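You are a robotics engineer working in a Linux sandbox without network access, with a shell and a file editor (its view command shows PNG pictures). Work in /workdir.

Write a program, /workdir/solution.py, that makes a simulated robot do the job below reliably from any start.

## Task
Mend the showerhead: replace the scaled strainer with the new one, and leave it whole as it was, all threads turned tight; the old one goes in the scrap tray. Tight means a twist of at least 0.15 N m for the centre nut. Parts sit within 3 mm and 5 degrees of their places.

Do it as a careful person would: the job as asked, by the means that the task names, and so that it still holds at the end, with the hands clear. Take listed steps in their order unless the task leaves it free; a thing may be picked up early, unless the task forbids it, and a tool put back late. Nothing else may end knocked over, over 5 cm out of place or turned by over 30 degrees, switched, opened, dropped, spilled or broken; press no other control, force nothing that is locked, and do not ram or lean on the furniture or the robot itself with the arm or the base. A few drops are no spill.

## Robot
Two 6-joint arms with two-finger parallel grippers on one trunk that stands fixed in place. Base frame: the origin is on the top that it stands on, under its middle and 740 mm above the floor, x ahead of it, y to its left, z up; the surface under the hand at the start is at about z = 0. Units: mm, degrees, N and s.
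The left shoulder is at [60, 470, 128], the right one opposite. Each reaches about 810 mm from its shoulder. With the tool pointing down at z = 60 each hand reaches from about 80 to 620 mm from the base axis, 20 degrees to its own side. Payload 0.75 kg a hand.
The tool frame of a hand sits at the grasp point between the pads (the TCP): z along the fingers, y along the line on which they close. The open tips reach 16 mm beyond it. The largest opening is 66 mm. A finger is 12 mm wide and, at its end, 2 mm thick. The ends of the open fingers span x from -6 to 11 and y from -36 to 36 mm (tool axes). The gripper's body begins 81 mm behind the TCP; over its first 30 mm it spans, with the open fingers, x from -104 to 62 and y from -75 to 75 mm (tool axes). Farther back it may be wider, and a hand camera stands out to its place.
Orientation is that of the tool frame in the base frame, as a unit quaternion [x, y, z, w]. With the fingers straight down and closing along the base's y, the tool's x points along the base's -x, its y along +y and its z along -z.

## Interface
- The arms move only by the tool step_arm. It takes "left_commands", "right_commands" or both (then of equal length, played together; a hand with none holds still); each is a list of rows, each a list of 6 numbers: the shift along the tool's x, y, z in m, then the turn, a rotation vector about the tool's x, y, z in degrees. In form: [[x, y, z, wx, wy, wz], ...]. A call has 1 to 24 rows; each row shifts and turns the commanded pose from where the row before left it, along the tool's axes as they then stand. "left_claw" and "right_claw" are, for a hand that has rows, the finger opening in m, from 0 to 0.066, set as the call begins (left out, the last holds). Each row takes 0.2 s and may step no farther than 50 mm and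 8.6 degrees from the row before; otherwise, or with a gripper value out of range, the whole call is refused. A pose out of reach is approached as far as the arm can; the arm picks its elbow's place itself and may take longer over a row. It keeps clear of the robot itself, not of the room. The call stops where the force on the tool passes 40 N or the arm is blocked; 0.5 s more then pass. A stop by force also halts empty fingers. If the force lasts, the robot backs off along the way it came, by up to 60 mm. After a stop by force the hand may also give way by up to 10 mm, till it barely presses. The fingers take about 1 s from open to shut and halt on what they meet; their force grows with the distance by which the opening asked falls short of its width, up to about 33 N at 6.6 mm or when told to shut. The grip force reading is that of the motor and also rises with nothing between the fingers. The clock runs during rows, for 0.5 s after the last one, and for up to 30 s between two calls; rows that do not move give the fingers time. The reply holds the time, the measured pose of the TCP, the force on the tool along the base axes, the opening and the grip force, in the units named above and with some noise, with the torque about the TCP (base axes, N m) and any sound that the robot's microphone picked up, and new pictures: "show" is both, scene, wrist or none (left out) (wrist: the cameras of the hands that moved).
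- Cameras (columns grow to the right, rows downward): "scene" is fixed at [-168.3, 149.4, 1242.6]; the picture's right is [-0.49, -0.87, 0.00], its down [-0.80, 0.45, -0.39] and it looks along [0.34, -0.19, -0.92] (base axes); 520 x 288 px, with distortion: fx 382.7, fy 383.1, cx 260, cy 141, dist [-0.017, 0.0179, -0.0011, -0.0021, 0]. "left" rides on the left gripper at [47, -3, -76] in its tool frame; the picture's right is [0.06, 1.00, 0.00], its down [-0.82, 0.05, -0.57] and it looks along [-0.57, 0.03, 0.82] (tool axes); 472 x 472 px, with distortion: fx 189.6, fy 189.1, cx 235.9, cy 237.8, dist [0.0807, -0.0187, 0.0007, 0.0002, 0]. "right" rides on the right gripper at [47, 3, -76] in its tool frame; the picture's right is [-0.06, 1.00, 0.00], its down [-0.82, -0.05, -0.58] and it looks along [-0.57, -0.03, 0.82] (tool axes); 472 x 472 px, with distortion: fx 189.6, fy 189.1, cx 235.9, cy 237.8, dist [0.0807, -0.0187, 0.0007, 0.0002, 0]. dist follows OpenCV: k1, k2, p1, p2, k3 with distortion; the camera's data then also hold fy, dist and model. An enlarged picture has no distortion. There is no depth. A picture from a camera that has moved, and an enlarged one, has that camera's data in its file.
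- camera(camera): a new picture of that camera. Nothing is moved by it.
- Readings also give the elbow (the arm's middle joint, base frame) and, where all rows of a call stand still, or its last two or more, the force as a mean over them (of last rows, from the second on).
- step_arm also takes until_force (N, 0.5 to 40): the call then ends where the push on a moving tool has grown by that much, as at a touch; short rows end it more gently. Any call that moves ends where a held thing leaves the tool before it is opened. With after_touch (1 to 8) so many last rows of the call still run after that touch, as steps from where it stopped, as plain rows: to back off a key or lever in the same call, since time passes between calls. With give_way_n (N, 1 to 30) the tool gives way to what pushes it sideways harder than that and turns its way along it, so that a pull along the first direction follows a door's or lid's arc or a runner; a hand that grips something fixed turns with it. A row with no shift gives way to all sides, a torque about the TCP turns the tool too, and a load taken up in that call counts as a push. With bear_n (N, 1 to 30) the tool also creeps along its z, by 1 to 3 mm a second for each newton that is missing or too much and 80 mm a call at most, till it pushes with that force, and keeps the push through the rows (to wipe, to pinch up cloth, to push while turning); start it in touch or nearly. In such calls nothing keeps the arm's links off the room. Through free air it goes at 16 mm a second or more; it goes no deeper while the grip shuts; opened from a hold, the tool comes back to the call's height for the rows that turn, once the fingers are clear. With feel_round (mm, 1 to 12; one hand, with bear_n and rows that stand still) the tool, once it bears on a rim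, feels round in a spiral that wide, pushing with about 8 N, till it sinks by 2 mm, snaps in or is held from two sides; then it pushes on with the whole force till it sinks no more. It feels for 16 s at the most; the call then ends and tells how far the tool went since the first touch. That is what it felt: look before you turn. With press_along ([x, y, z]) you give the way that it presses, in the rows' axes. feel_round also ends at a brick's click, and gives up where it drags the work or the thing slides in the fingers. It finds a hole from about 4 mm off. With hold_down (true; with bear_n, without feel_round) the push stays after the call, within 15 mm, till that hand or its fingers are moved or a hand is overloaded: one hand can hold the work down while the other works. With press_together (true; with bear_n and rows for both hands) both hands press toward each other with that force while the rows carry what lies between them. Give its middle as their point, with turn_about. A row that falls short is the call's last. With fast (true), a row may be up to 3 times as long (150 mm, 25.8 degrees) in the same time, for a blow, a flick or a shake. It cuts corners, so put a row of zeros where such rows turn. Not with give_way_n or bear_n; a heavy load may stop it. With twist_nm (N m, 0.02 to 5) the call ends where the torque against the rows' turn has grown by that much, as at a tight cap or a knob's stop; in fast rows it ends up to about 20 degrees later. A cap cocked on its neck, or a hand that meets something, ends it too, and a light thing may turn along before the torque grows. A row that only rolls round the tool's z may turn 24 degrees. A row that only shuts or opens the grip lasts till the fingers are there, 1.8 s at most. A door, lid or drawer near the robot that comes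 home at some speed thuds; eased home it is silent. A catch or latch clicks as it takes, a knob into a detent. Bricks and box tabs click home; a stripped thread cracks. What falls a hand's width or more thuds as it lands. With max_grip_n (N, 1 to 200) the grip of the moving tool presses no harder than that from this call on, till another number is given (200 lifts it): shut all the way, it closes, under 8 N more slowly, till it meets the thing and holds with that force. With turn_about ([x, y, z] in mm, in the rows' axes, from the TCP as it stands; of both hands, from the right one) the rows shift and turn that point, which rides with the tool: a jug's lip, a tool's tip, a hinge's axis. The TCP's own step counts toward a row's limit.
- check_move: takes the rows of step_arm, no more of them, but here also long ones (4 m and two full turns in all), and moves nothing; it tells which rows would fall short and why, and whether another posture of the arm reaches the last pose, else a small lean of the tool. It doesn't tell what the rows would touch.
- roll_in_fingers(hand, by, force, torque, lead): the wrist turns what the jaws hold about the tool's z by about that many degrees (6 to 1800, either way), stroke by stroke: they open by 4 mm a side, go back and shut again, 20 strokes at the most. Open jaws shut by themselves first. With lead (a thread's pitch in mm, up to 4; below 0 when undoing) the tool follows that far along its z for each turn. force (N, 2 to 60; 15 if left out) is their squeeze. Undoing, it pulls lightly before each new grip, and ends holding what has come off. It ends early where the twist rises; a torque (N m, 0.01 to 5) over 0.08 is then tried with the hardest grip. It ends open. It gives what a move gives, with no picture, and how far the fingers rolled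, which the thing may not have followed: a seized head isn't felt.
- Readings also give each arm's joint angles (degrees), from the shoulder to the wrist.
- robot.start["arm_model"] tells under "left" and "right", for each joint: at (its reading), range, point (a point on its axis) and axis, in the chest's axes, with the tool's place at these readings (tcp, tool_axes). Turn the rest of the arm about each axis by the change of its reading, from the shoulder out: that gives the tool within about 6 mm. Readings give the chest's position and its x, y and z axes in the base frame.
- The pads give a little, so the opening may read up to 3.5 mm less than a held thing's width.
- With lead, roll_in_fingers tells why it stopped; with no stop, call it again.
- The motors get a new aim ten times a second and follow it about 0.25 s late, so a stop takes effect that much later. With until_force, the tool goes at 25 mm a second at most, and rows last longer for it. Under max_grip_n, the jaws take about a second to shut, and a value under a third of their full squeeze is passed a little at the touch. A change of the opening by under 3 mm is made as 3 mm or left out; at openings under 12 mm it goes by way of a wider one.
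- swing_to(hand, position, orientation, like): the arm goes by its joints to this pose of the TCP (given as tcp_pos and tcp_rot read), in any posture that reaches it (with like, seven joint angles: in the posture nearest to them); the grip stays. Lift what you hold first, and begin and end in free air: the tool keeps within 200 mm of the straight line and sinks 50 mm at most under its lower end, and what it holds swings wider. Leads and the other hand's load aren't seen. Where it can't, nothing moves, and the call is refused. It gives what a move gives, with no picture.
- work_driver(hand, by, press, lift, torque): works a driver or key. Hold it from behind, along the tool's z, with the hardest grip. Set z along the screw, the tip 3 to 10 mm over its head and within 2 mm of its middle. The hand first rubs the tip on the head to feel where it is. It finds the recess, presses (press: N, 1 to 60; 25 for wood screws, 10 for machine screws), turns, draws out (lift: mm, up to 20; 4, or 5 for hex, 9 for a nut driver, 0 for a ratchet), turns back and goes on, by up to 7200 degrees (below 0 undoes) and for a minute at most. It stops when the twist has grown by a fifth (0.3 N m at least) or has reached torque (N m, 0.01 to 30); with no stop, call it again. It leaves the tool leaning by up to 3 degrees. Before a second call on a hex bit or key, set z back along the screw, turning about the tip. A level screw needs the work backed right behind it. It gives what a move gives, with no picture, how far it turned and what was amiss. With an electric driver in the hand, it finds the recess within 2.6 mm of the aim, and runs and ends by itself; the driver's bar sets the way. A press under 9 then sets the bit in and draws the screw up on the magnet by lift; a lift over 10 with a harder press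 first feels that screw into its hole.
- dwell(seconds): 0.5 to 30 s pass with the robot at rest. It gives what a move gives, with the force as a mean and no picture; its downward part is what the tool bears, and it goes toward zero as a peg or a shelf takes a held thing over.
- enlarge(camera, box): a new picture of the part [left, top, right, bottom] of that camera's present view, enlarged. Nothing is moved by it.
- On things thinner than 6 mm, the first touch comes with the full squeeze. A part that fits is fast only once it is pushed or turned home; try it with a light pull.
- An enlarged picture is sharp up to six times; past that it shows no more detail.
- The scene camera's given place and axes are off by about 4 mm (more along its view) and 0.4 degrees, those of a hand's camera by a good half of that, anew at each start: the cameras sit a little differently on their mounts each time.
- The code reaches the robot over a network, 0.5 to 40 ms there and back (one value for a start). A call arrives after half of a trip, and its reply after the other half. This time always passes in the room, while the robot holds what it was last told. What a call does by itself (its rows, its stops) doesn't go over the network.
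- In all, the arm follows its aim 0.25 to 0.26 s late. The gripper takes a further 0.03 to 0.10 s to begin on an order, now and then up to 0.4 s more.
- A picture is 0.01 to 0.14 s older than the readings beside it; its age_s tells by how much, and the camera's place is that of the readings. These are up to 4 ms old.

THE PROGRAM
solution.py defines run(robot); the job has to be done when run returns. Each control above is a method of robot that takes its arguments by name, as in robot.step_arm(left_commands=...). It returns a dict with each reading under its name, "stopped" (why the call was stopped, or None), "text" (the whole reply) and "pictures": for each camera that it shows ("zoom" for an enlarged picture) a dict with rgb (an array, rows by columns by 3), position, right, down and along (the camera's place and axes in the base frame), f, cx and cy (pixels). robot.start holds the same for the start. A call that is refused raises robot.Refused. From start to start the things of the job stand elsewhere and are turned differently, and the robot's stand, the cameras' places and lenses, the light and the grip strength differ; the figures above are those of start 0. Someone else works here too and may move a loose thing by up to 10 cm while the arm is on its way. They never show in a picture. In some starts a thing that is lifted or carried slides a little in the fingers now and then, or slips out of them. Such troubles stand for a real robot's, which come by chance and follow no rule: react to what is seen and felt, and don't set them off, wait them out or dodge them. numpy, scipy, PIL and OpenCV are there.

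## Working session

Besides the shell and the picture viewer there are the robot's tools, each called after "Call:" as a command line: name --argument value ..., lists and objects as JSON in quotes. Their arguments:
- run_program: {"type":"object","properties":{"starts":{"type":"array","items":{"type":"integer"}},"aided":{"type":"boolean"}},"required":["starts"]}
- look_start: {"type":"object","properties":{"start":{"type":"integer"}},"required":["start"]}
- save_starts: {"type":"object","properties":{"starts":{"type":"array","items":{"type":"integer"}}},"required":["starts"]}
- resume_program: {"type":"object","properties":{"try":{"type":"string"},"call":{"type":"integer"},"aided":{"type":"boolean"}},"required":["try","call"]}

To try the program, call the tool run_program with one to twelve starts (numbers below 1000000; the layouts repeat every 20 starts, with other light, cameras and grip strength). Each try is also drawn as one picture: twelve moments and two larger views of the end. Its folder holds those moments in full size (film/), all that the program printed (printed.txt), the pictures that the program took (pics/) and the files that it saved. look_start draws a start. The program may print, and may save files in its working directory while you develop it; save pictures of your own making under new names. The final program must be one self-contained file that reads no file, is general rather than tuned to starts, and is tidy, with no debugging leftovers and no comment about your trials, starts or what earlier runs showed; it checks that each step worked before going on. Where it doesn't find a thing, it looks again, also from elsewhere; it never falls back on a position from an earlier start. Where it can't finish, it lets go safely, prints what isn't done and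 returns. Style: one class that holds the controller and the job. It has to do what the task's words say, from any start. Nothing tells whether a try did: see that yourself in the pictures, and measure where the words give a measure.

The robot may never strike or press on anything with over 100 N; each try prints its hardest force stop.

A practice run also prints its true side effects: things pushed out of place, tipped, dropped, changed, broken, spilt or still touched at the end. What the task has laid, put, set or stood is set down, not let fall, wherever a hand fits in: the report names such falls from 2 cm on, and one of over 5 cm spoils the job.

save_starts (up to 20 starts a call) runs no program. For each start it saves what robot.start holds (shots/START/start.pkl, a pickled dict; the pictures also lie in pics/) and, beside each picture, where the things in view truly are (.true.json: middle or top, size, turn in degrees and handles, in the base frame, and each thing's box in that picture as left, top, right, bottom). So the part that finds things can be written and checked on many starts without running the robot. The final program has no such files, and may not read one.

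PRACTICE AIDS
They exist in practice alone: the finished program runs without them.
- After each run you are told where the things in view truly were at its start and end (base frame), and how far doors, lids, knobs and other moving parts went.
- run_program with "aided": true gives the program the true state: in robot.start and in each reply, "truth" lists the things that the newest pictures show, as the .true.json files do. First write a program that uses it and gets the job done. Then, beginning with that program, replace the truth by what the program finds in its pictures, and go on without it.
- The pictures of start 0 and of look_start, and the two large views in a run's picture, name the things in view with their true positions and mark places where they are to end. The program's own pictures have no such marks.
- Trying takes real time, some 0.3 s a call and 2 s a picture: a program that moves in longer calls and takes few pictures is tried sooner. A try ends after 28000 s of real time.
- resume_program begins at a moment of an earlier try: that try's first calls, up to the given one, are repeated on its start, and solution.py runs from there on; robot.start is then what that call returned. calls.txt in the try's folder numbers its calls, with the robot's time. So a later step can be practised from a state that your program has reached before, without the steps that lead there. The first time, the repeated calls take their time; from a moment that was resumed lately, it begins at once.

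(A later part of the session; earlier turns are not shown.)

```bash
cd /workdir && cat p_head.py p_motion.py
```

```text
"""Mend a showerhead: take it apart, swap the strainer, and put it together again.

Lengths are in mm and angles in degrees, but joint angles in radians. The place of a part is
the middle of its underside. A hold is the pose of a part in the frame of the tool that has it.
"""
import itertools
from types import SimpleNamespace

import cv2
import numpy as np
from scipy import ndimage, signal
from scipy.optimize import least_squares
from scipy.spatial import cKDTree
from scipy.spatial.transform import Rotation

UP = np.array([0.0, 0.0, 1.0])


def turn(degrees):
    """The rotation matrix of a rotation vector."""
    return Rotation.from_rotvec(degrees, degrees=True).as_matrix()


def turn_of(matrix):
    """The rotation vector of a rotation matrix."""
    return Rotation.from_matrix(matrix).as_rotvec(degrees=True)


def norm(vectors):
    return np.linalg.norm(vectors, axis=-1)


def unit(vectors):
    return vectors / norm(vectors)[..., None]


def apart(one, other):
    """The distance between points as seen from above."""
    return norm((one - other)[..., :2])


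def wrap(angle, period=360.0):
    return (angle + period / 2) % period - period / 2


def level(point, z):
    return np.array([point[0], point[1], z], float)


def pointing_down(yaw, lean=0.0):
    """Tool axes with the fingers down and the camera facing along the heading yaw."""
    return turn(UP * yaw) @ turn([0, -lean, 0]) @ np.diag([-1.0, 1.0, -1.0])


def heading(axes):
    return np.degrees(np.arctan2(-axes[0, 1], axes[1, 1]))


def tilt(axes):
    """The angle between the z axis and the plumb line."""
    return np.degrees(np.arcsin(min(norm(axes[:2, 2]), 1.0)))


def ring(radius, count):
    angles = 2 * np.pi * np.arange(count) / count
    return radius * np.c_[np.sin(angles), -np.cos(angles), np.zeros(count)]


def grid(centre, count, pitch):
    """A level square of points, count steps to each side of the centre."""
    steps = pitch * np.arange(-count, count + 1)
    return centre + np.stack(np.meshgrid(steps, steps, [0], indexing="ij"), -1)[:, :, 0]


def gripper(opening):
    """Points on sections through a gripper with this opening, in tool axes."""
    side = opening / 2
    sections = [(-2, 9, side + 2.5, 14), (-16, 18, side + 16, -28), (-27, 27, side + 25, -55),
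                (-27, 27, 77, -78), (36, 62, 13, -74), (-120, -65, 30, -93)]
    return np.array([[x, y, z] for low, high, half, z in sections
                     for x in np.linspace(low, high, 5) for y in np.linspace(-half, half, 9)])


# The robot: its moving joints, their dead bands, their sag for each mm of lever, and, in tool axes,
# the middle of the pads and of the fingertips.
JOINTS = [0, 1, 3, 4, 5, 6]
PLAY = np.radians([0.15, 0.47, 0.25, 0.2, 0.22, 0.18])
SAG = np.radians([0, 1.29, 0.42, 0, 0, 0]) / 500
PAD, TIPS = 11.0, np.array([3.0, 0.0, 16.0])

# Heights in the base frame.
BOARD, TRAY_FLOOR, TRAY_RIM = 11.0, 15.0, 36.0
BOWL_RIM, THREAD_START, STUD_TOP, TRAVEL, HOIST = 94.0, 110.0, 115.0, 153.0, 230.0
STUD_FACE = (2.0, 0.0)

# The centre nut: lead per turn, wrist stroke, the twist that it gets in N m, radius and height of its dome's edge.
LEAD, STROKE, TIGHT, DOME = 1.0, 270.0, 0.28, (12.4, 14.0)

# The parts. seat: height of the underside in the showerhead. circles: round edges, as radius and
# height. holes: drilled pattern, which repeats after the angle period. tint: a colour that the top
# must have, as radius, weights on the logarithms of red, green and blue, and least value.
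# pads: height of the grip. width: finger gap when held. bias: place along the tool's x.
STRAINER = dict(seat=63.0, radius=20.0, edges=[(19.8, 7), (19.8, -7), (3.5, 7), (3.5, -7)], holes=None,
                pads=9.5, width=38.9, opening=55, force=18, bias=3.0)
DISC = dict(pads=10.5, width=21.7, opening=42, force=25, bias=3.0)
PARTS = dict(
    nut=dict(name="centre nut", seat=104.0, radius=14.0, circles=[(12.8, 14)], holes=None,
             edges=[(13, 7), (13, -7), (3, -7)],
             tint=(7, [1, 0, -1], -0.15), pads=7.5, width=25.0, opening=42, force=25, bias=0.6),
    plate=dict(DISC, name="spray plate", seat=90.0, radius=48.0, circles=[(47.8, 3), (12, 14), (3.5, 14)],
               edges=[(48, 1.5), (48, -1.5), (12, 12.5), (3.5, 12.5), (3.5, -1.5)],
               holes=np.vstack([ring(19, 12), ring(27, 18), ring(35, 24), ring(43, 30)]) + 3 * UP,
               hole=0.9, period=60, tint=(31, [1, 0, -1], -0.2)),
    spreader=dict(DISC, name="water spreader", seat=77.0, radius=40.0, circles=[(39.9, 3), (12, 13), (3.5, 13)],
                  edges=[(40, 1.5), (40, -1.5), (12, 11.5), (3.5, 11.5), (3.5, -1.5)],
                  holes=np.vstack([ring(20.95, 12), ring(32.9, 12)]) + 3 * UP,
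                  hole=1.9, period=30, tint=(27, [-1, 0, 1], 0.15)),
    old=dict(STRAINER, name="scaled strainer", circles=[(19.8, 13.5), (3.5, 14)], tint=(12, [1, 0, -1], 0.17)),
    new=dict(STRAINER, name="new strainer", circles=[(17, 14), (19.6, 13.5), (7, 14), (3.5, 14)],
             tint=(5.3, [-0.5, 1, -0.5], 0.12)))


class ShowerheadMender:
    """The controller of both arms, their eyes, and the job."""

    def __init__(self, robot):
        self.robot = robot
        self.state = robot.start
        self.left, self.right = self.make_arm("left", 1), self.make_arm("right", -1)
        self.main, self.helper = self.right, self.left
        self.parts = [SimpleNamespace(**sizes, place=None, axes=np.eye(3), yaw=None, spot=None, fitted=key != "new")
                      for key, sizes in PARTS.items()]
        self.nut, self.plate, self.spreader, self.old, self.new = self.parts
        self.head = self.tray = None
        self.board = grid(np.array([300, 0, BOARD]), 100, 4.0)
        self.bare = np.zeros(self.board.shape[:2], bool)
        self.far_edge = 0.0
        self.nut_height = self.nut.seat
        self.idle_torques = []

    # ------------------------------------------------------------------ kinematics

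    def make_arm(self, name, side):
        model = self.state["arm_model"][name]
        chest = np.array(self.state["chest position"])
        axes = np.array(model["axis"])[JOINTS]
        arm = SimpleNamespace(
            name=name, side=side, home=np.radians(model["at"])[JOINTS],
            points=np.array(model["point"])[JOINTS] + chest, axes=axes / norm(axes)[:, None],
            limits=np.radians(model["range"])[JOINTS], tcp=np.array(model["tcp"]) + chest,
            tool=turn(turn_of(np.array(model["tool_axes"]).T)),
            offsets=np.zeros(6), mount=np.zeros(6), part=None, hold=None)
        # The wrist stays bent: stretched out, its other two joints fall into one line.
        arm.limits[4, 0] = np.radians(14)
        arm.aim = self.joints(arm)
        arm.lens = self.in_tool(arm, self.make_view(self.state["pictures"][name]))
        return arm

    @staticmethod
    def forward(arm, joints):
        """Tool position, tool axes and Jacobian at these joint angles."""
        axes, shift, lines, points = np.eye(3), np.zeros(3), [], []
        turns = turn(arm.axes * np.degrees(joints - arm.home)[:, None])
        for axis, point, joint_turn in zip(arm.axes, arm.points, turns):
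            lines.append(axes @ axis)
            points.append(axes @ point + shift)
            shift = shift + axes @ (point - joint_turn @ point)
            axes = axes @ joint_turn
        tcp, lines = axes @ arm.tcp + shift, np.array(lines)
        return tcp, axes @ arm.tool, np.vstack([np.cross(lines, tcp - np.array(points)).T, lines.T])

    def inverse(self, arm, position, axes, seed):
        """The joint readings that truly put the tool at this pose; None if out of reach."""
        joints = np.array(seed, float)
        for _ in range(40):
            tcp, tool, jacobian = self.forward(arm, joints + arm.offsets)
            error = np.r_[position - tcp, np.radians(turn_of(axes @ tool.T))]
            if np.abs(error).max() < 1e-3:
                joints[5] = wrap(joints[5], 2 * np.pi)
                room = np.minimum(joints - arm.limits[:, 0], arm.limits[:, 1] - joints)
                return joints if np.all(room > np.radians([3, 3, 10, 3, 3, 3])) else None
            step = np.linalg.lstsq(jacobian, error, rcond=None)[0]
            joints += step * min(1.0, 0.3 / np.abs(step).max())
        return None

    def posture(self, arm, position, axes):
        """The joint readings for a pose, in the posture that the arm started in; None if out of reach."""
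        seed = arm.home.copy()
        seed[5] = arm.side * np.radians(wrap(heading(axes) - self.bearing(arm, position)))
        return self.inverse(arm, position, axes, seed)

    def reaches(self, arm, position, axes):
        return self.posture(arm, position, axes) is not None

    def joints(self, arm):
        """The joint readings, refined by the tool's pose reading."""
        joints = np.radians(self.state[arm.name + "_joint angles"])[JOINTS]
        tcp, tool, jacobian = self.forward(arm, joints)
        axes = Rotation.from_quat(self.state[arm.name + "_tcp_rot"]).as_matrix()
        error = np.r_[self.state[arm.name + "_tcp_pos"] - tcp, np.radians(turn_of(axes @ tool.T))]
        weights = np.repeat([1 / 150, 0.7], 3)
        system = np.vstack([jacobian * weights[:, None], np.eye(6)])
        return joints + np.linalg.lstsq(system, np.r_[error * weights, np.zeros(6)], rcond=None)[0]

    def pose(self, arm):
        """Where the tool truly is, as far as the calibration tells."""
        return self.forward(arm, self.joints(arm) + arm.offsets)[:2]

    def gap(self, arm):
        return self.state[arm.name + "_finger_gap"]

    @staticmethod
    def bearing(arm, point):
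        """The heading from the shoulder to a point: the middle of the wrist's range there."""
        way = point - arm.points[0]
        return np.degrees(np.arctan2(way[1], way[0]))

    @staticmethod
    def inward(arm, point):
        return level(arm.points[0] - point, 0) / apart(arm.points[0], point)

    # ------------------------------------------------------------------ motion

    def call(self, control, **arguments):
        try:
            reply = getattr(self.robot, control)(**arguments)
        except self.robot.Refused as refusal:
            raise RuntimeError(f"the robot refused: {refusal}") from refusal
        if "left_tcp_pos" in reply:
            self.state = reply
        return reply

    def command_for(self, arm, joints):
        """The pose to ask for, so that the arm sags to these joint angles under its weight."""
        return self.forward(arm, joints + SAG * self.forward(arm, joints)[2][2])

    def play(self, arm, joints):
        """How far the joints trail their commands by friction, which grows with their load."""
        return PLAY - 0.5 * SAG * self.forward(arm, joints)[2][2]

    def drive(self, arm, path, claw=None, **options):
        """Lead the command through these joint angles. False if the call was stopped."""
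        if claw is not None:
            options[arm.name + "_claw"] = claw / 1000
        for first in range(0, len(path), 24):
            rows = options[arm.name + "_commands"] = []
            tcp, tool, _ = self.command_for(arm, arm.aim)
            for joints in path[first:first + 24]:
                position, axes, jacobian = self.command_for(arm, joints)
                # The robot takes rows to 0.1 mm and 0.01 degrees; the rest is carried over.
                shift, spin = np.round(tool.T @ (position - tcp), 1), np.round(turn_of(tool.T @ axes), 2)
                tcp, tool = tcp + tool @ shift, tool @ turn(spin)
                rows.append(np.r_[shift / 1000, spin].tolist())
            reply = self.call("step_arm", **options)
            rest = np.r_[tcp - position, np.radians(turn_of(tool @ axes.T))]
            arm.aim = joints + np.linalg.lstsq(jacobian, rest, rcond=None)[0]
            if reply["stopped"] or "out of reach" in reply["text"]:
                arm.aim = self.joints(arm)
                return False
        return True

    def follow(self, arm, commands, **options):
        """Drive the arm and let it come to rest; a stop is a mishap."""
        if not self.drive(arm, commands + commands[-1:], **options):
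            raise RuntimeError(self.state["stopped"] or f"the {arm.name} hand fell short")

    def glide(self, arm, path, **options):
        """Take the joints through these angles, leading each moving joint by its dead band."""
        lead, play, commands = np.zeros(6), self.play(arm, path[-1]), []
        for before, after in zip(path, path[1:]):
            former, lead = lead, np.clip(lead + np.degrees(after - before) / 0.04, -1, 1)
            if not commands or np.sum(lead * former < 0) > 2:
                commands.append(before + 0.7 * lead * play)
            commands.append(after + lead * play)
        self.follow(arm, commands, **options)

    @staticmethod
    def between(start, end, degrees):
        """Joint angles from one posture to another, in steps of this size at most."""
        return list(np.linspace(start, end, int(np.degrees(norm(end - start)) / degrees) + 2))

    def plan(self, arm, position, axes, step):
        """Joint angles along the straight way to a pose; None if it is out of reach."""
        tcp, tool = self.pose(arm)
        middle = self.bearing(arm, tcp)
        start = middle + wrap(heading(tool) - middle)
        middle = self.bearing(arm, position)
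        spin = middle + wrap(heading(axes) - middle) - start
        lean = turn_of(turn(-UP * spin) @ axes @ tool.T)
        count = int(max(norm(position - tcp) / step, abs(spin) / 6.5 + norm(lean) / 4.5, 1)) + 1
        path = [self.joints(arm)]
        for share in np.arange(1, count + 1) / count:
            path.append(self.inverse(arm, tcp + share * (position - tcp),
                                     turn(UP * spin * share) @ turn(lean * share) @ tool, path[-1]))
            if path[-1] is None:
                return None
        return path

    def move(self, arm, position, axes=None, step=22.0, **options):
        """Go straight to a pose or, high up and near the end of the reach, joint by joint."""
        tcp, tool = self.pose(arm)
        axes = tool if axes is None else axes
        path = self.plan(arm, position, axes, step)
        if path is None and min(tcp[2], position[2]) > TRAVEL - 10 and self.reaches(arm, position, axes):
            path = self.between(self.joints(arm), self.posture(arm, position, axes), 3.0)
        if path is None:
            raise RuntimeError(f"the {arm.name} hand cannot reach {np.round(position)}")
        self.glide(arm, path, **options)

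    def slope(self, arm, joints):
        """The joint changes that lower the pads by 1 mm with every joint on the move, so that none sticks."""
        _, tool, jacobian = self.forward(arm, joints + arm.offsets)
        levers = jacobian[:3] + np.cross(jacobian[3:].T, tool[:, 2] * PAD).T
        change = np.array([140 / norm(levers[:, 0]), 0.55, 1.1, 0, 0, 0.6])
        change[3:5] = np.linalg.solve(levers[:2, 3:5], -levers[:2] @ change)
        return change / -(levers[2] @ change)

    def sink(self, arm, depth):
        """Lower the pads by a few mm in one step, or raise them."""
        joints = self.joints(arm)
        change = depth * self.slope(arm, joints)
        self.follow(arm, [joints + change + np.sign(change) * self.play(arm, joints)])

    def settle(self, arm, place, axes, offset, across, height=1.2):
        """In free air, bring a point of the tool down on a place, over and over till it is as near as asked."""
        target = self.inverse(arm, place - axes @ offset, axes, self.joints(arm))
        if target is None:
            raise RuntimeError(f"the {arm.name} hand cannot reach {np.round(place)}")
        slope = self.slope(arm, target)
        for done in range(14):
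            way_down = [target - above * slope for above in (18, 8, 0)]
            self.glide(arm, self.between(self.joints(arm), way_down[0], 5.0) + way_down)
            tcp, tool = self.pose(arm)
            error = place - tcp - tool @ offset
            self.debug("settle", done, error, turn_of(axes @ tool.T))
            if done > 1 and max(norm(error[:2]), -error[2]) > 6:
                break
            arm.aim -= 0.3 * (target - self.joints(arm))
            slack = max(1.0, done / 8)
            if norm(error[:2]) < across * slack and abs(error[2]) < height * slack:
                return
        raise RuntimeError(f"the {arm.name} hand does not get to {np.round(place)}")

    def overhead(self, arm, position, axes):
        """The point for travelling over a position, drawn in a little where the arm is too short."""
        point = level(position, max(position[2], TRAVEL))
        for drawn in np.outer(np.arange(0, 21 + point[2] - TRAVEL, 4), self.inward(arm, point)):
            if self.reaches(arm, point + drawn, axes):
                return point + drawn
        return point

    def rise(self, arm):
        """Go straight up, clear of everything on the board."""
        tcp, tool = self.pose(arm)
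        if tcp[2] < TRAVEL - 5:
            self.move(arm, self.overhead(arm, tcp, tool), step=12.0)

    def withdraw(self, arm):
        """Take a hand out of the way, to its own side."""
        rest = level(arm.points[0] + [190, -40 * arm.side, 0], 260)
        if apart(self.pose(arm)[0], rest) > 30:
            self.rise(arm)
            self.move(arm, rest, pointing_down(self.bearing(arm, rest)), step=30.0)

    def travel(self, arm, position, axes, **options):
        """Go up, across and down to a pose, with the other hand out of the way."""
        self.withdraw(self.left if arm is self.right else self.right)
        tcp, tool = self.pose(arm)
        if apart(position, tcp) > 6 or norm(turn_of(axes @ tool.T)) > 5:
            self.rise(arm)
            if position[2] < TRAVEL - 5:
                self.move(arm, self.overhead(arm, position, axes), axes, **options)
        self.move(arm, position, axes, step=22.0 if position[2] > TRAVEL - 5 else 12.0, **options)

    def relax(self, arm):
        """Make the arm neither push nor pull."""
        self.drive(arm, [self.joints(arm)])

    def jaws(self, arm, opening, **options):
        self.drive(arm, [arm.aim] * 2, claw=opening, **options)

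    def twist(self, arm, degrees, rise=0.0, pace=20.0, **options):
        """Roll the wrist, anticlockwise from above, while the command rises by so much."""
        count = int(abs(degrees) / pace) + 1
        change = np.zeros(6)
        change[1] = rise / self.forward(arm, arm.aim)[2][2, 1]
        start = arm.aim + change
        change = np.radians([0, 0, 0, 0, 0, arm.side * degrees])
        return self.drive(arm, [start + change * i / count for i in range(count + 1)], **options)

    # ------------------------------------------------------------------ cameras

    @staticmethod
    def make_view(picture):
        axes = np.array([picture["right"], picture["down"], picture["along"]]).T
        return SimpleNamespace(
            rgb=picture["rgb"], position=np.array(picture["position"], float), axes=turn(turn_of(axes)),
            focal=np.array([picture["f"], picture.get("fy", picture["f"])]),
            centre=np.array([picture["cx"], picture["cy"]]),
            dist=np.array(picture.get("dist", np.zeros(5)), float))

    @staticmethod
    def placed(view, position, axes):
        return SimpleNamespace(**{**vars(view), "position": position, "axes": axes})

    def in_tool(self, arm, view):
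        """A hand camera's view, from the frame of the readings into the tool's."""
        tcp, tool, _ = self.forward(arm, self.joints(arm))
        return self.placed(view, tool.T @ (view.position - tcp), tool.T @ view.axes)

    def in_room(self, arm, view):
        """A hand camera's view, from the tool's frame into the calibrated base frame."""
        tcp, tool = self.pose(arm)
        return self.placed(view, tcp + tool @ (view.position + arm.mount[:3]),
                           tool @ turn(arm.mount[3:]) @ view.axes)

    @staticmethod
    def project(view, points):
        local = (points - view.position) @ view.axes
        depth = np.maximum(local[..., 2], 1.0)
        x, y = local[..., 0] / depth, local[..., 1] / depth
        k1, k2, p1, p2, _ = view.dist
        square = np.minimum(x * x + y * y, 3.5)
        gain = 1 + k1 * square + k2 * square ** 2
        return view.centre + view.focal * np.stack([
            x * gain + 2 * p1 * x * y + p2 * (square + 2 * x * x),
            y * gain + 2 * p2 * x * y + p1 * (square + 2 * y * y)], -1)

    @staticmethod
    def on_plane(view, pixels, z):
        """Where the rays through these pixels meet the level z."""
        plain = (np.reshape(pixels, (-1, 1, 2)) - view.centre) / view.focal
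        plain = cv2.undistortPoints(plain, np.eye(3), view.dist).reshape(-1, 2)
        rays = np.c_[plain, np.ones(len(plain))] @ view.axes.T
        return view.position + rays * ((z - view.position[2]) / np.minimum(rays[:, 2], -1e-6))[:, None]

    def picture(self, arm):
        reply = self.call("camera", camera=arm.name)
        return self.in_room(arm, self.in_tool(arm, self.make_view(reply["pictures"][arm.name])))

    def look(self, arm, point, radius):
        """An enlarged picture, by this hand's camera, of a ball round the point."""
        lens = self.in_room(arm, arm.lens)
        size = lens.rgb.shape[0]
        rim = ring(radius, 16)
        pixels = self.project(lens, point + np.vstack([rim + UP * radius / 3, rim - UP * radius / 3]))
        low, high = np.clip([pixels.min(0), pixels.max(0)], 0, size)
        width = int(np.clip((high - low).max(), size / 6, size - 2))
        corner = np.clip((low + high - width) / 2, 0, size - width).astype(int)
        reply = self.call("enlarge", camera=arm.name, box=np.r_[corner, corner + width].tolist())
        return self.in_room(arm, self.in_tool(arm, self.make_view(reply["pictures"]["zoom"])))
```

```bash
cd /workdir && cat p_vision.py p_find.py
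```

```text
    def sample(self, view, points, pitch):
        """The colours at a grid of points, and which of the points are in the picture."""
        pixels = self.project(view, points).astype(np.float32)
        spread = pitch * view.focal[0] / np.median(norm(points - view.position))
        rgb = cv2.GaussianBlur(view.rgb.astype(np.float32), (0, 0), max(0.7, 0.6 * spread))
        colours = cv2.remap(rgb, pixels[..., 0], pixels[..., 1], cv2.INTER_CUBIC, borderMode=cv2.BORDER_REPLICATE)
        inside = np.all((pixels > 1) & (pixels < np.array(rgb.shape[1::-1]) - 2), -1)
        return colours, inside & ((points - view.position) @ view.axes[:, 2] > 10)

    # ------------------------------------------------------------------ shapes in a picture

    def circle_votes(self, view, circles, centre, reach, pitch):
        """For each place round the centre, how well edges follow these level circles about it."""
        votes, count = 0, int(reach / pitch)
        for radius, height in circles:
            rim = int(radius / pitch) + 3
            colours, inside = self.sample(view, grid(centre + UP * height, count + rim, pitch), pitch)
            dx, dy = np.gradient(cv2.GaussianBlur(colours, (0, 0), 0.7), axis=(0, 1))
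            edges = ((dx + 1j * dy) ** 2).sum(2) / ((dx * dx + dy * dy).sum(2) + 25) * inside
            offsets = grid(np.zeros(3), rim, 1.0) @ [1, 1j, 0]
            band = np.exp(-((np.abs(offsets) - radius / pitch) / 1.2) ** 2)
            kernel = band / band.sum() * np.exp(-2j * np.angle(offsets))
            votes = votes + signal.fftconvolve(edges, kernel, "valid").real / len(circles)
        return grid(centre, count, pitch), votes

    def fit_circles(self, view, circles, guess, reach, depth=0.05):
        """The place of an upright thing with these round edges; depth is the doubt in its height."""
        pixel = norm(guess - view.position) / view.focal[0]
        places, votes = self.circle_votes(view, circles, guess, reach, max(pixel, reach / 60, 0.03 * min(circles)[0]))
        centre = places.reshape(-1, 3)[votes.argmax()]
        spokes = ring(1, 90)
        for width in (1.3, 0.8):
            steps = np.linspace(-1, 1, 33) * max(width * min(1, min(circles)[0] / 3), 2.5 * pixel)
            found = []
            for radius, height in circles:
                points = centre + UP * height + spokes[:, None] * (radius + steps)[:, None]
                colours, inside = self.sample(view, points, pixel)
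                slope = norm(ndimage.gaussian_filter1d(colours, 2, axis=1, order=1, mode="nearest"))
                peak = slope.argmax(1)
                sharp = inside.all(1) & (abs(peak - 16) < 12) & (slope.max(1) * pixel / (steps[1] - steps[0]) > 3)
                found += [(*points[i, peak[i]], radius, height) for i in np.nonzero(sharp)[0]]
            if len(found) < 20:
                return None
            found = np.array(found)
            rays = found[:, :3] - view.position

            def misses(place):
                points = view.position + rays * ((place[2] + found[:, 4] - view.position[2]) / rays[:, 2])[:, None]
                return norm((points - place)[:, :2]) - found[:, 3]

            def cost(place):
                miss = misses(place) / max(0.15, 0.5 * pixel)
                return np.r_[np.sign(miss) * np.sqrt(np.log1p(miss ** 2)), (place[2] - guess[2]) / depth]

            centre = least_squares(cost, centre).x
        share = np.sum(abs(misses(centre)) < max(0.35, pixel)) / (len(spokes) * len(circles))
        return SimpleNamespace(place=centre, axes=np.eye(3), share=share)

    def fit_dome(self, view, rough):
        """Refine the place of the centre nut, height and all, by the sharp edge of its dome."""
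        ray, options = rough + DOME[1] * UP - view.position, []
        for rise in range(-7, 8):
            places, votes = self.circle_votes(view, [DOME], rough + ray * rise / ray[2], 1.2,
                                              max(0.12, norm(ray) / view.focal[0]))
            options.append([votes.max(), *places.reshape(-1, 3)[votes.argmax()]])
        options = np.array(options)
        return np.average(options[:, 1:], axis=0, weights=np.exp(40 * options[:, 0]))

    @staticmethod
    def dark_spots(rgb, size):
        """The middles of the round dark spots of about this size, in pixels."""
        grey = np.log(rgb @ np.float32([0, 0.35, 0.65]) + 10)
        blob = cv2.GaussianBlur(grey, (0, 0), 2 * size) - cv2.GaussianBlur(grey, (0, 0), size)
        peaks = (blob == ndimage.maximum_filter(blob, int(3 * size) | 1)) & (blob > 0.05)
        y, x = np.array(np.nonzero(peaks[2:-2, 2:-2])) + 2
        xx = blob[y, x + 1] + blob[y, x - 1] - 2 * blob[y, x]
        yy = blob[y + 1, x] + blob[y - 1, x] - 2 * blob[y, x]
        xy = (blob[y + 1, x + 1] + blob[y - 1, x - 1] - blob[y + 1, x - 1] - blob[y - 1, x + 1]) / 4
        dx, dy = (blob[y, x + 1] - blob[y, x - 1]) / 2, (blob[y + 1, x] - blob[y - 1, x]) / 2
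        det = np.maximum(xx * yy - xy * xy, 1e-12)
        spots = np.c_[x - (yy * dx - xy * dy) / det, y - (xx * dy - xy * dx) / det]
        return spots[det > 0.17 * (xx + yy) ** 2]

    def fit_holes(self, view, part, guess, reach):
        """The pose of a drilled disc that lies about level, within reach of the guess."""
        scale = view.focal[0] / norm(guess - view.position)
        spots = self.dark_spots(view.rgb, max(0.9, part.hole * scale))
        if len(spots) < 10:
            return None
        flat = (self.on_plane(view, spots, guess[2] + part.holes[0, 2]) - guess)[:, :2]
        edges, options = np.arange(-reach, reach + 0.1, 0.5), []
        for zoom in (0.94, 0.97, 1.0, 1.03, 1.06):
            for yaw in range(-part.period // 2, part.period // 2, 2):
                model = zoom * (part.holes @ turn(UP * yaw).T)[:, :2]
                shifts = (flat[:, None] - model).reshape(-1, 2)
                shifts = shifts[np.abs(shifts).max(1) < reach]
                votes = cv2.GaussianBlur(np.histogram2d(*shifts.T, bins=[edges, edges])[0], (0, 0), 1.6,
                                         borderType=cv2.BORDER_CONSTANT)
                shift = edges[list(np.unravel_index(votes.argmax(), votes.shape))] + 0.25
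                options.append((votes.max(), model + shift, np.r_[shift, 0, 0, 0, yaw]))
        _, model, pose = max(options, key=lambda option: option[0])

        def drawn(pose):
            return self.project(view, guess + pose[:3] + part.holes @ turn(pose[3:]).T)

        misses, partners = cKDTree(flat).query(model)
        matched = misses < 2
        for limit in (1.5, 0.8, 0.5):
            if matched.sum() < 8:
                return None
            pose = least_squares(lambda p: (drawn(p) - spots[partners])[matched].ravel(), pose,
                                 loss="cauchy", f_scale=0.5, max_nfev=40).x
            misses, partners = cKDTree(spots).query(drawn(pose))
            matched = misses < limit * scale
        if matched.sum() < max(9, 0.3 * len(part.holes)) or np.median(misses[matched]) > 0.22 * scale:
            return None
        return SimpleNamespace(place=guess + pose[:3], axes=turn(pose[3:]), share=matched.mean())

    def recognise(self, view, part, guess, reach, depth=0.05):
        """The pose of this part if the view shows it near the guess, else None."""
        if part.holes is not None:
            seen = self.fit_holes(view, part, guess, reach)
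            if seen is None or abs(seen.place[2] - guess[2]) > 4 + 3 * depth:
                return None
            periods = round(wrap(heading(part.axes) - heading(seen.axes)) / part.period)
            seen.axes = seen.axes @ turn(UP * periods * part.period)
        else:
            seen = self.fit_circles(view, part.circles, guess, reach, depth)
            if seen is None or seen.share < 0.4:
                return None
            if part is self.nut:
                seen.place = self.fit_dome(view, seen.place)
        return seen if self.tinted(view, part, seen.place + UP * part.circles[0][1], np.eye(3)) else None

    def tinted(self, view, part, face, axes):
        """Whether a face with this middle and these axes has the colour of the part."""
        radius, weights, least = part.tint
        colours, _ = self.sample(view, face + ring(radius, 24)[None] @ axes.T, 0.5)
        return np.percentile(np.log(np.maximum(colours, 0) + 10) @ weights, 65) > least

    def stud_in(self, view, reach):
        """The round top of the brass stud, if the view shows it within reach of its place, else None."""
        places, votes = self.circle_votes(view, [STUD_FACE], level(self.head, STUD_TOP), reach, 0.2)
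        logs = np.log(np.maximum(self.sample(view, places - 3 * UP, 0.2)[0], 0) + 10)
        votes *= np.clip(cv2.GaussianBlur(logs[..., :2].min(2) - logs[..., 2], (0, 0), 4) / 0.3, 0, 1)
        self.debug("brass", float(votes.max()))
        if votes.max() < 0.52:
            return None
        return self.fit_circles(view, [STUD_FACE], places.reshape(-1, 3)[votes.argmax()], 0.5)

    def bare_board(self, view, places, pitch):
        """Which of these places show the plain blue of the work board."""
        colours, inside = self.sample(view, places, pitch)
        logs = np.log(np.maximum(colours, 0) + 10)
        blue, green, light = logs @ [-1, 0, 1], logs @ [-0.5, 1, -0.5], logs.mean(2)
        bluish = inside & (blue > 0.11) & (abs(green - 0.04) < 0.09) & (light > 3.6) & (light < 5.2)
        if bluish.sum() < 100:
            return bluish
        return bluish & (abs(blue - np.median(blue[bluish])) < 0.1) & (abs(light - np.median(light[bluish])) < 0.5)

    def tray_in(self, view):
        """The red tray, as far as the view shows it, or None."""
        places = grid(level(view.position, TRAY_RIM), 200, 2.0)
        colours, inside = self.sample(view, places, 2.0)
        logs = np.log(np.maximum(colours, 0) + 10)
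        red = inside & (logs @ [1, -1, 0] > 0.4) & (logs @ [1, -3, 2] > 0)
        patches, count = ndimage.label(ndimage.binary_closing(red, iterations=2))
        if not count:
            return None
        points = places[patches == np.bincount(patches[patches > 0]).argmax()]
        box = cv2.minAreaRect(np.float32(points[:, :2]))
        short, long = sorted(box[1])
        if short < 30 or long > 150:
            return None
        corners = cv2.boxPoints(box)
        return SimpleNamespace(place=level(box[0], TRAY_FLOOR), whole=short > 82 and long > 102,
                               walls=np.linspace(corners, np.roll(corners, 1, 0), 14).reshape(-1, 2))

    # ------------------------------------------------------------------ finding things

    def viewpoints(self, first):
        """Pictures from one high viewpoint after another, by this hand and then by the other."""
        for arm in (first, self.left if first is self.right else self.right):
            if arm is not first and first.part:
                return
            for x, y, yaw, lean in ((250, 130, 0, 0), (340, 200, 0, 12), (200, 280, -60, 0), (300, 40, -70, 10)):
                self.travel(arm, np.array([x, y * arm.side, 290.0]), pointing_down(yaw * arm.side, lean),
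                            claw=None if arm.part else 66)
                yield arm, self.picture(arm)

    def pick_out(self, arm, view, part, centre, reach, depth):
        """Enlarge the likeliest places for a part in a wide view, till one of them shows it."""
        pitch = np.clip(reach / 200, 1.0, 2.0)
        places, votes = self.circle_votes(view, part.circles[:1], centre, reach, max(pitch, part.radius / 16))
        peaks = (votes == ndimage.maximum_filter(votes, 15)) & (votes > 0.15)
        peaks &= places[..., 0] < (self.far_edge or np.inf)
        for other in self.parts:
            if other is not part and other.place is not None and not other.fitted:
                peaks &= apart(places, other.place) > other.radius / 2
        for place in places[peaks][np.argsort(-votes[peaks])][:5]:
            seen = self.recognise(self.look(arm, place, part.radius + 20), part, place, 14, depth)
            if seen and tilt(seen.axes) < 25:
                return seen
        return None

    def sight(self, arm, part, guess, depth=0.05):
        """Look for a part where it should be, and then all round that place."""
        seen = self.recognise(self.look(arm, guess + 8 * UP, part.radius + 14), part, guess, 12, depth)
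        return seen or self.pick_out(arm, self.look(arm, guess, 170), part, guess, 130, depth)

    def search(self, first, part, z, depth):
        """Look all over the work place for a part."""
        for arm, view in self.viewpoints(first):
            seen = self.pick_out(arm, view, part, np.array([300, view.position[1], z]), 330, depth)
            if seen:
                return seen
        raise RuntimeError(f"the {part.name} is not to be seen")

    def calibrate(self, arm):
        """Find the errors of the joint readings and the camera mount, and the spray plate's place and yaw."""
        views, guess = [], level(self.head, self.plate.seat)
        spread = np.array([0.4, 0.3, 0.3, 2, 2, 2, 3, 3, 4, 0.3, 0.3, 0.3, 40, 40, 0.3, 100])
        unknown = np.zeros(16)

        def misfit(x):
            errors = []
            for joints, place, axes in views:
                tcp, tool, _ = self.forward(arm, joints + np.radians(x[:6]))
                lens = tool @ turn(x[9:12]) @ arm.lens.axes
                face, noise = lens @ axes, norm(place) / 600
                errors.append((tcp + tool @ (arm.lens.position + x[6:9]) + lens @ place - guess - x[12:15]) / noise)
                errors.append(np.r_[np.degrees(face[:2, 2]), wrap(heading(face) - x[15], 60)] * 3 / noise)
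            return np.r_[np.ravel(errors), x / spread]

        for distance, lean, swing, roll in ((190, 30, -40, 0), (190, 30, 40, 0), (150, 35, 0, 80), (150, 35, 0, -80),
                                            (110, 45, 0, 0), (110, 10, 0, 0), (60, 0, 0, 120), (60, 0, 0, 0),
                                            (60, 0, 0, -120)):
            plate = guess + unknown[12:15]
            axes = pointing_down(self.bearing(arm, plate) + swing, lean) @ turn(-UP * roll)
            position = plate - axes[:, 2] * distance
            if not self.reaches(arm, position, axes):
                continue
            self.travel(arm, position, axes, claw=66)
            seen = self.sight(arm, self.plate, plate, depth=8)
            if seen is None:
                continue
            if len(views) > 2 and apart(seen.place, plate) > 10:
                raise RuntimeError("the showerhead has moved")
            lens = self.in_room(arm, arm.lens)
            views.append((self.joints(arm), lens.axes.T @ (seen.place - lens.position), lens.axes.T @ seen.axes))
            unknown[15] = wrap(heading(seen.axes), 60)
            unknown = least_squares(misfit, unknown).x
            arm.offsets, arm.mount = np.radians(unknown[:6]), unknown[6:12]
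        self.debug("cal", arm.name, len(views), unknown, misfit(unknown)[:-16].reshape(-1, 6))
        if len(views) < 3 or np.abs(misfit(unknown)).max() > 8:
            raise RuntimeError(f"the views of the {arm.name} camera don't agree")
        return level(guess + unknown[12:15], 0), unknown[15]

    def survey(self):
        """Find the showerhead, make both arms agree on where it is, and choose the nearer as the main one."""
        for arm in (self.left, self.right):
            arm.offsets, arm.mount = np.zeros(6), np.zeros(6)
        self.head = level(self.search(self.right, self.plate, self.plate.seat, 8).place, 0)
        arms = sorted((self.left, self.right), key=lambda arm: arm.side * self.head[1])
        places, yaws = zip(*[self.calibrate(arm) for arm in arms])
        levers = [place - arm.points[0] for arm, place in zip(arms, places)]

        def swung(angles):
            return [arm.points[0] + turn(UP * angle) @ lever for arm, angle, lever in zip(arms, angles, levers)]

        def misfit(angles):
            return np.r_[np.subtract(*swung(angles))[:2] / 2, wrap(np.diff(yaws + angles), 60) / 0.3, angles / 2]

        angles = least_squares(misfit, np.zeros(2)).x
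        self.debug("align", angles, misfit(angles), swung(angles))
        if np.abs(misfit(angles)).max() > 6:
            raise RuntimeError("the two hands don't agree on the showerhead's place")
        for arm, angle in zip(arms, angles):
            arm.offsets[0] += np.radians(angle) * arm.axes[0, 2]
        nearer = norm(levers).argmin()
        self.main, self.helper, self.head = arms[nearer], arms[1 - nearer], swung(angles)[nearer]

    def see_head(self):
        """Refine the place of the stud from where the main hand is. False if it isn't there."""
        view = self.look(self.main, level(self.head, 100), 56)
        seen = None if self.nut.fitted else self.stud_in(view, 10)
        if self.plate.fitted and (seen is None or seen.share < 0.45):
            seen = self.recognise(view, self.plate, level(self.head, self.plate.seat), 10)
        self.debug("head", seen)
        if seen is None or seen.share < 0.3:
            return False
        self.head = level(seen.place, 0)
        return True

    def head_guesses(self):
        """Where the showerhead was, and then where one wide view after another shows its rim."""
        yield self.head
        for _, view in self.viewpoints(self.main):
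            places, votes = self.circle_votes(view, [(50, 0)], np.array([290, 0, BOWL_RIM]), 240, 2.0)
            yield level(places.reshape(-1, 3)[votes.argmax()], 0)

    def visit_head(self, swing=0.0):
        """Bring the empty main hand over the showerhead, wherever that stands now."""
        arm = self.main
        for guess in self.head_guesses():
            axes = pointing_down(self.bearing(arm, guess) + swing)
            position = self.overhead(arm, guess, axes)
            if self.reaches(arm, position, axes):
                self.head = guess
                self.travel(arm, position, axes, claw=55)
                if self.see_head():
                    return
        raise RuntimeError("the showerhead is not to be found within reach")

    def on_stud(self, part):
        """Look from over the showerhead whether a part sits on the stud, and note how."""
        guess = level(self.head, part.seat + 3 * (part is self.nut))
        seen = self.recognise(self.look(self.main, guess + 8 * UP, part.radius + 8), part, guess, 6, 3)
        self.debug("on_stud", part.name, self.head, seen)
        part.fitted = seen is not None and apart(seen.place, self.head) < 3 and tilt(seen.axes) < 5
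        part.place = level((self.head + seen.place) / 2, seen.place[2]) if part.fitted else None
        if part.fitted:
            part.axes = turn(UP * heading(seen.axes))
        return part.fitted

    def find_tray(self):
        """Find the scrap tray; gives the arm that looks at it."""
        for arm, view in self.viewpoints(self.right):
            tray = self.tray_in(view)
            if tray is None:
                continue
            axes = pointing_down(self.bearing(arm, tray.place), 12)
            position = tray.place - 190 * axes[:, 2] - 30 * axes[:, 0]
            if self.reaches(arm, position, axes):
                self.travel(arm, position, axes)
                tray = self.tray_in(self.picture(arm))
            if tray and tray.whole:
                self.tray = tray
                return arm
        raise RuntimeError("the scrap tray is not to be seen")

    def board_maps(self, arm):
        """Map the bare part of the board anew, from one viewpoint more each time."""
        bare = np.zeros_like(self.bare)
        for _, view in self.viewpoints(arm):
            bare |= self.bare_board(view, self.board, 4.0)
            self.bare = ndimage.median_filter(bare, 3)
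            yield self.bare

    def free_spot(self, part, arms, hold=None):
        """Find and reserve a bare spot on the board where each of these hands can set and take the part."""
        wish = self.head + [-110, 200 * self.main.side * (len(arms) == 1), 0] if part.spot is None else part.spot
        taken = [(thing[:3], thing[2]) for thing in self.obstacles(part)]
        taken += [(other.spot, other.radius) for other in self.parts if other is not part and other.spot is not None]
        for bare in [self.bare] if arms[0].part else self.board_maps(arms[0]):
            room = 4.0 * ndimage.distance_transform_edt(bare)
            if np.any(room > 20):
                self.far_edge = max(self.far_edge, (self.board[..., 0] + room)[room > 20].max())
            for centre, radius in taken:
                room = np.minimum(room, apart(self.board, centre) - radius - 6)
            spare = (room - max(part.radius, 24) - 4)[::2, ::2]
            spots, spare = self.board[::2, ::2][spare > 0], spare[spare > 0]
            for spot in spots[np.argsort(apart(spots, wish) + 3 * np.minimum(spare, 30))]:
                if all(220 < apart(spot, arm.points[0]) < 545 and
                       self.stance(arm, part, spot, hold or self.grasp(part), 10) is not None for arm in arms):
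                    part.spot = spot
                    self.debug("spot", part.name, spot - self.head)
                    return spot
        raise RuntimeError(f"there is no room for the {part.name} on the board")
```

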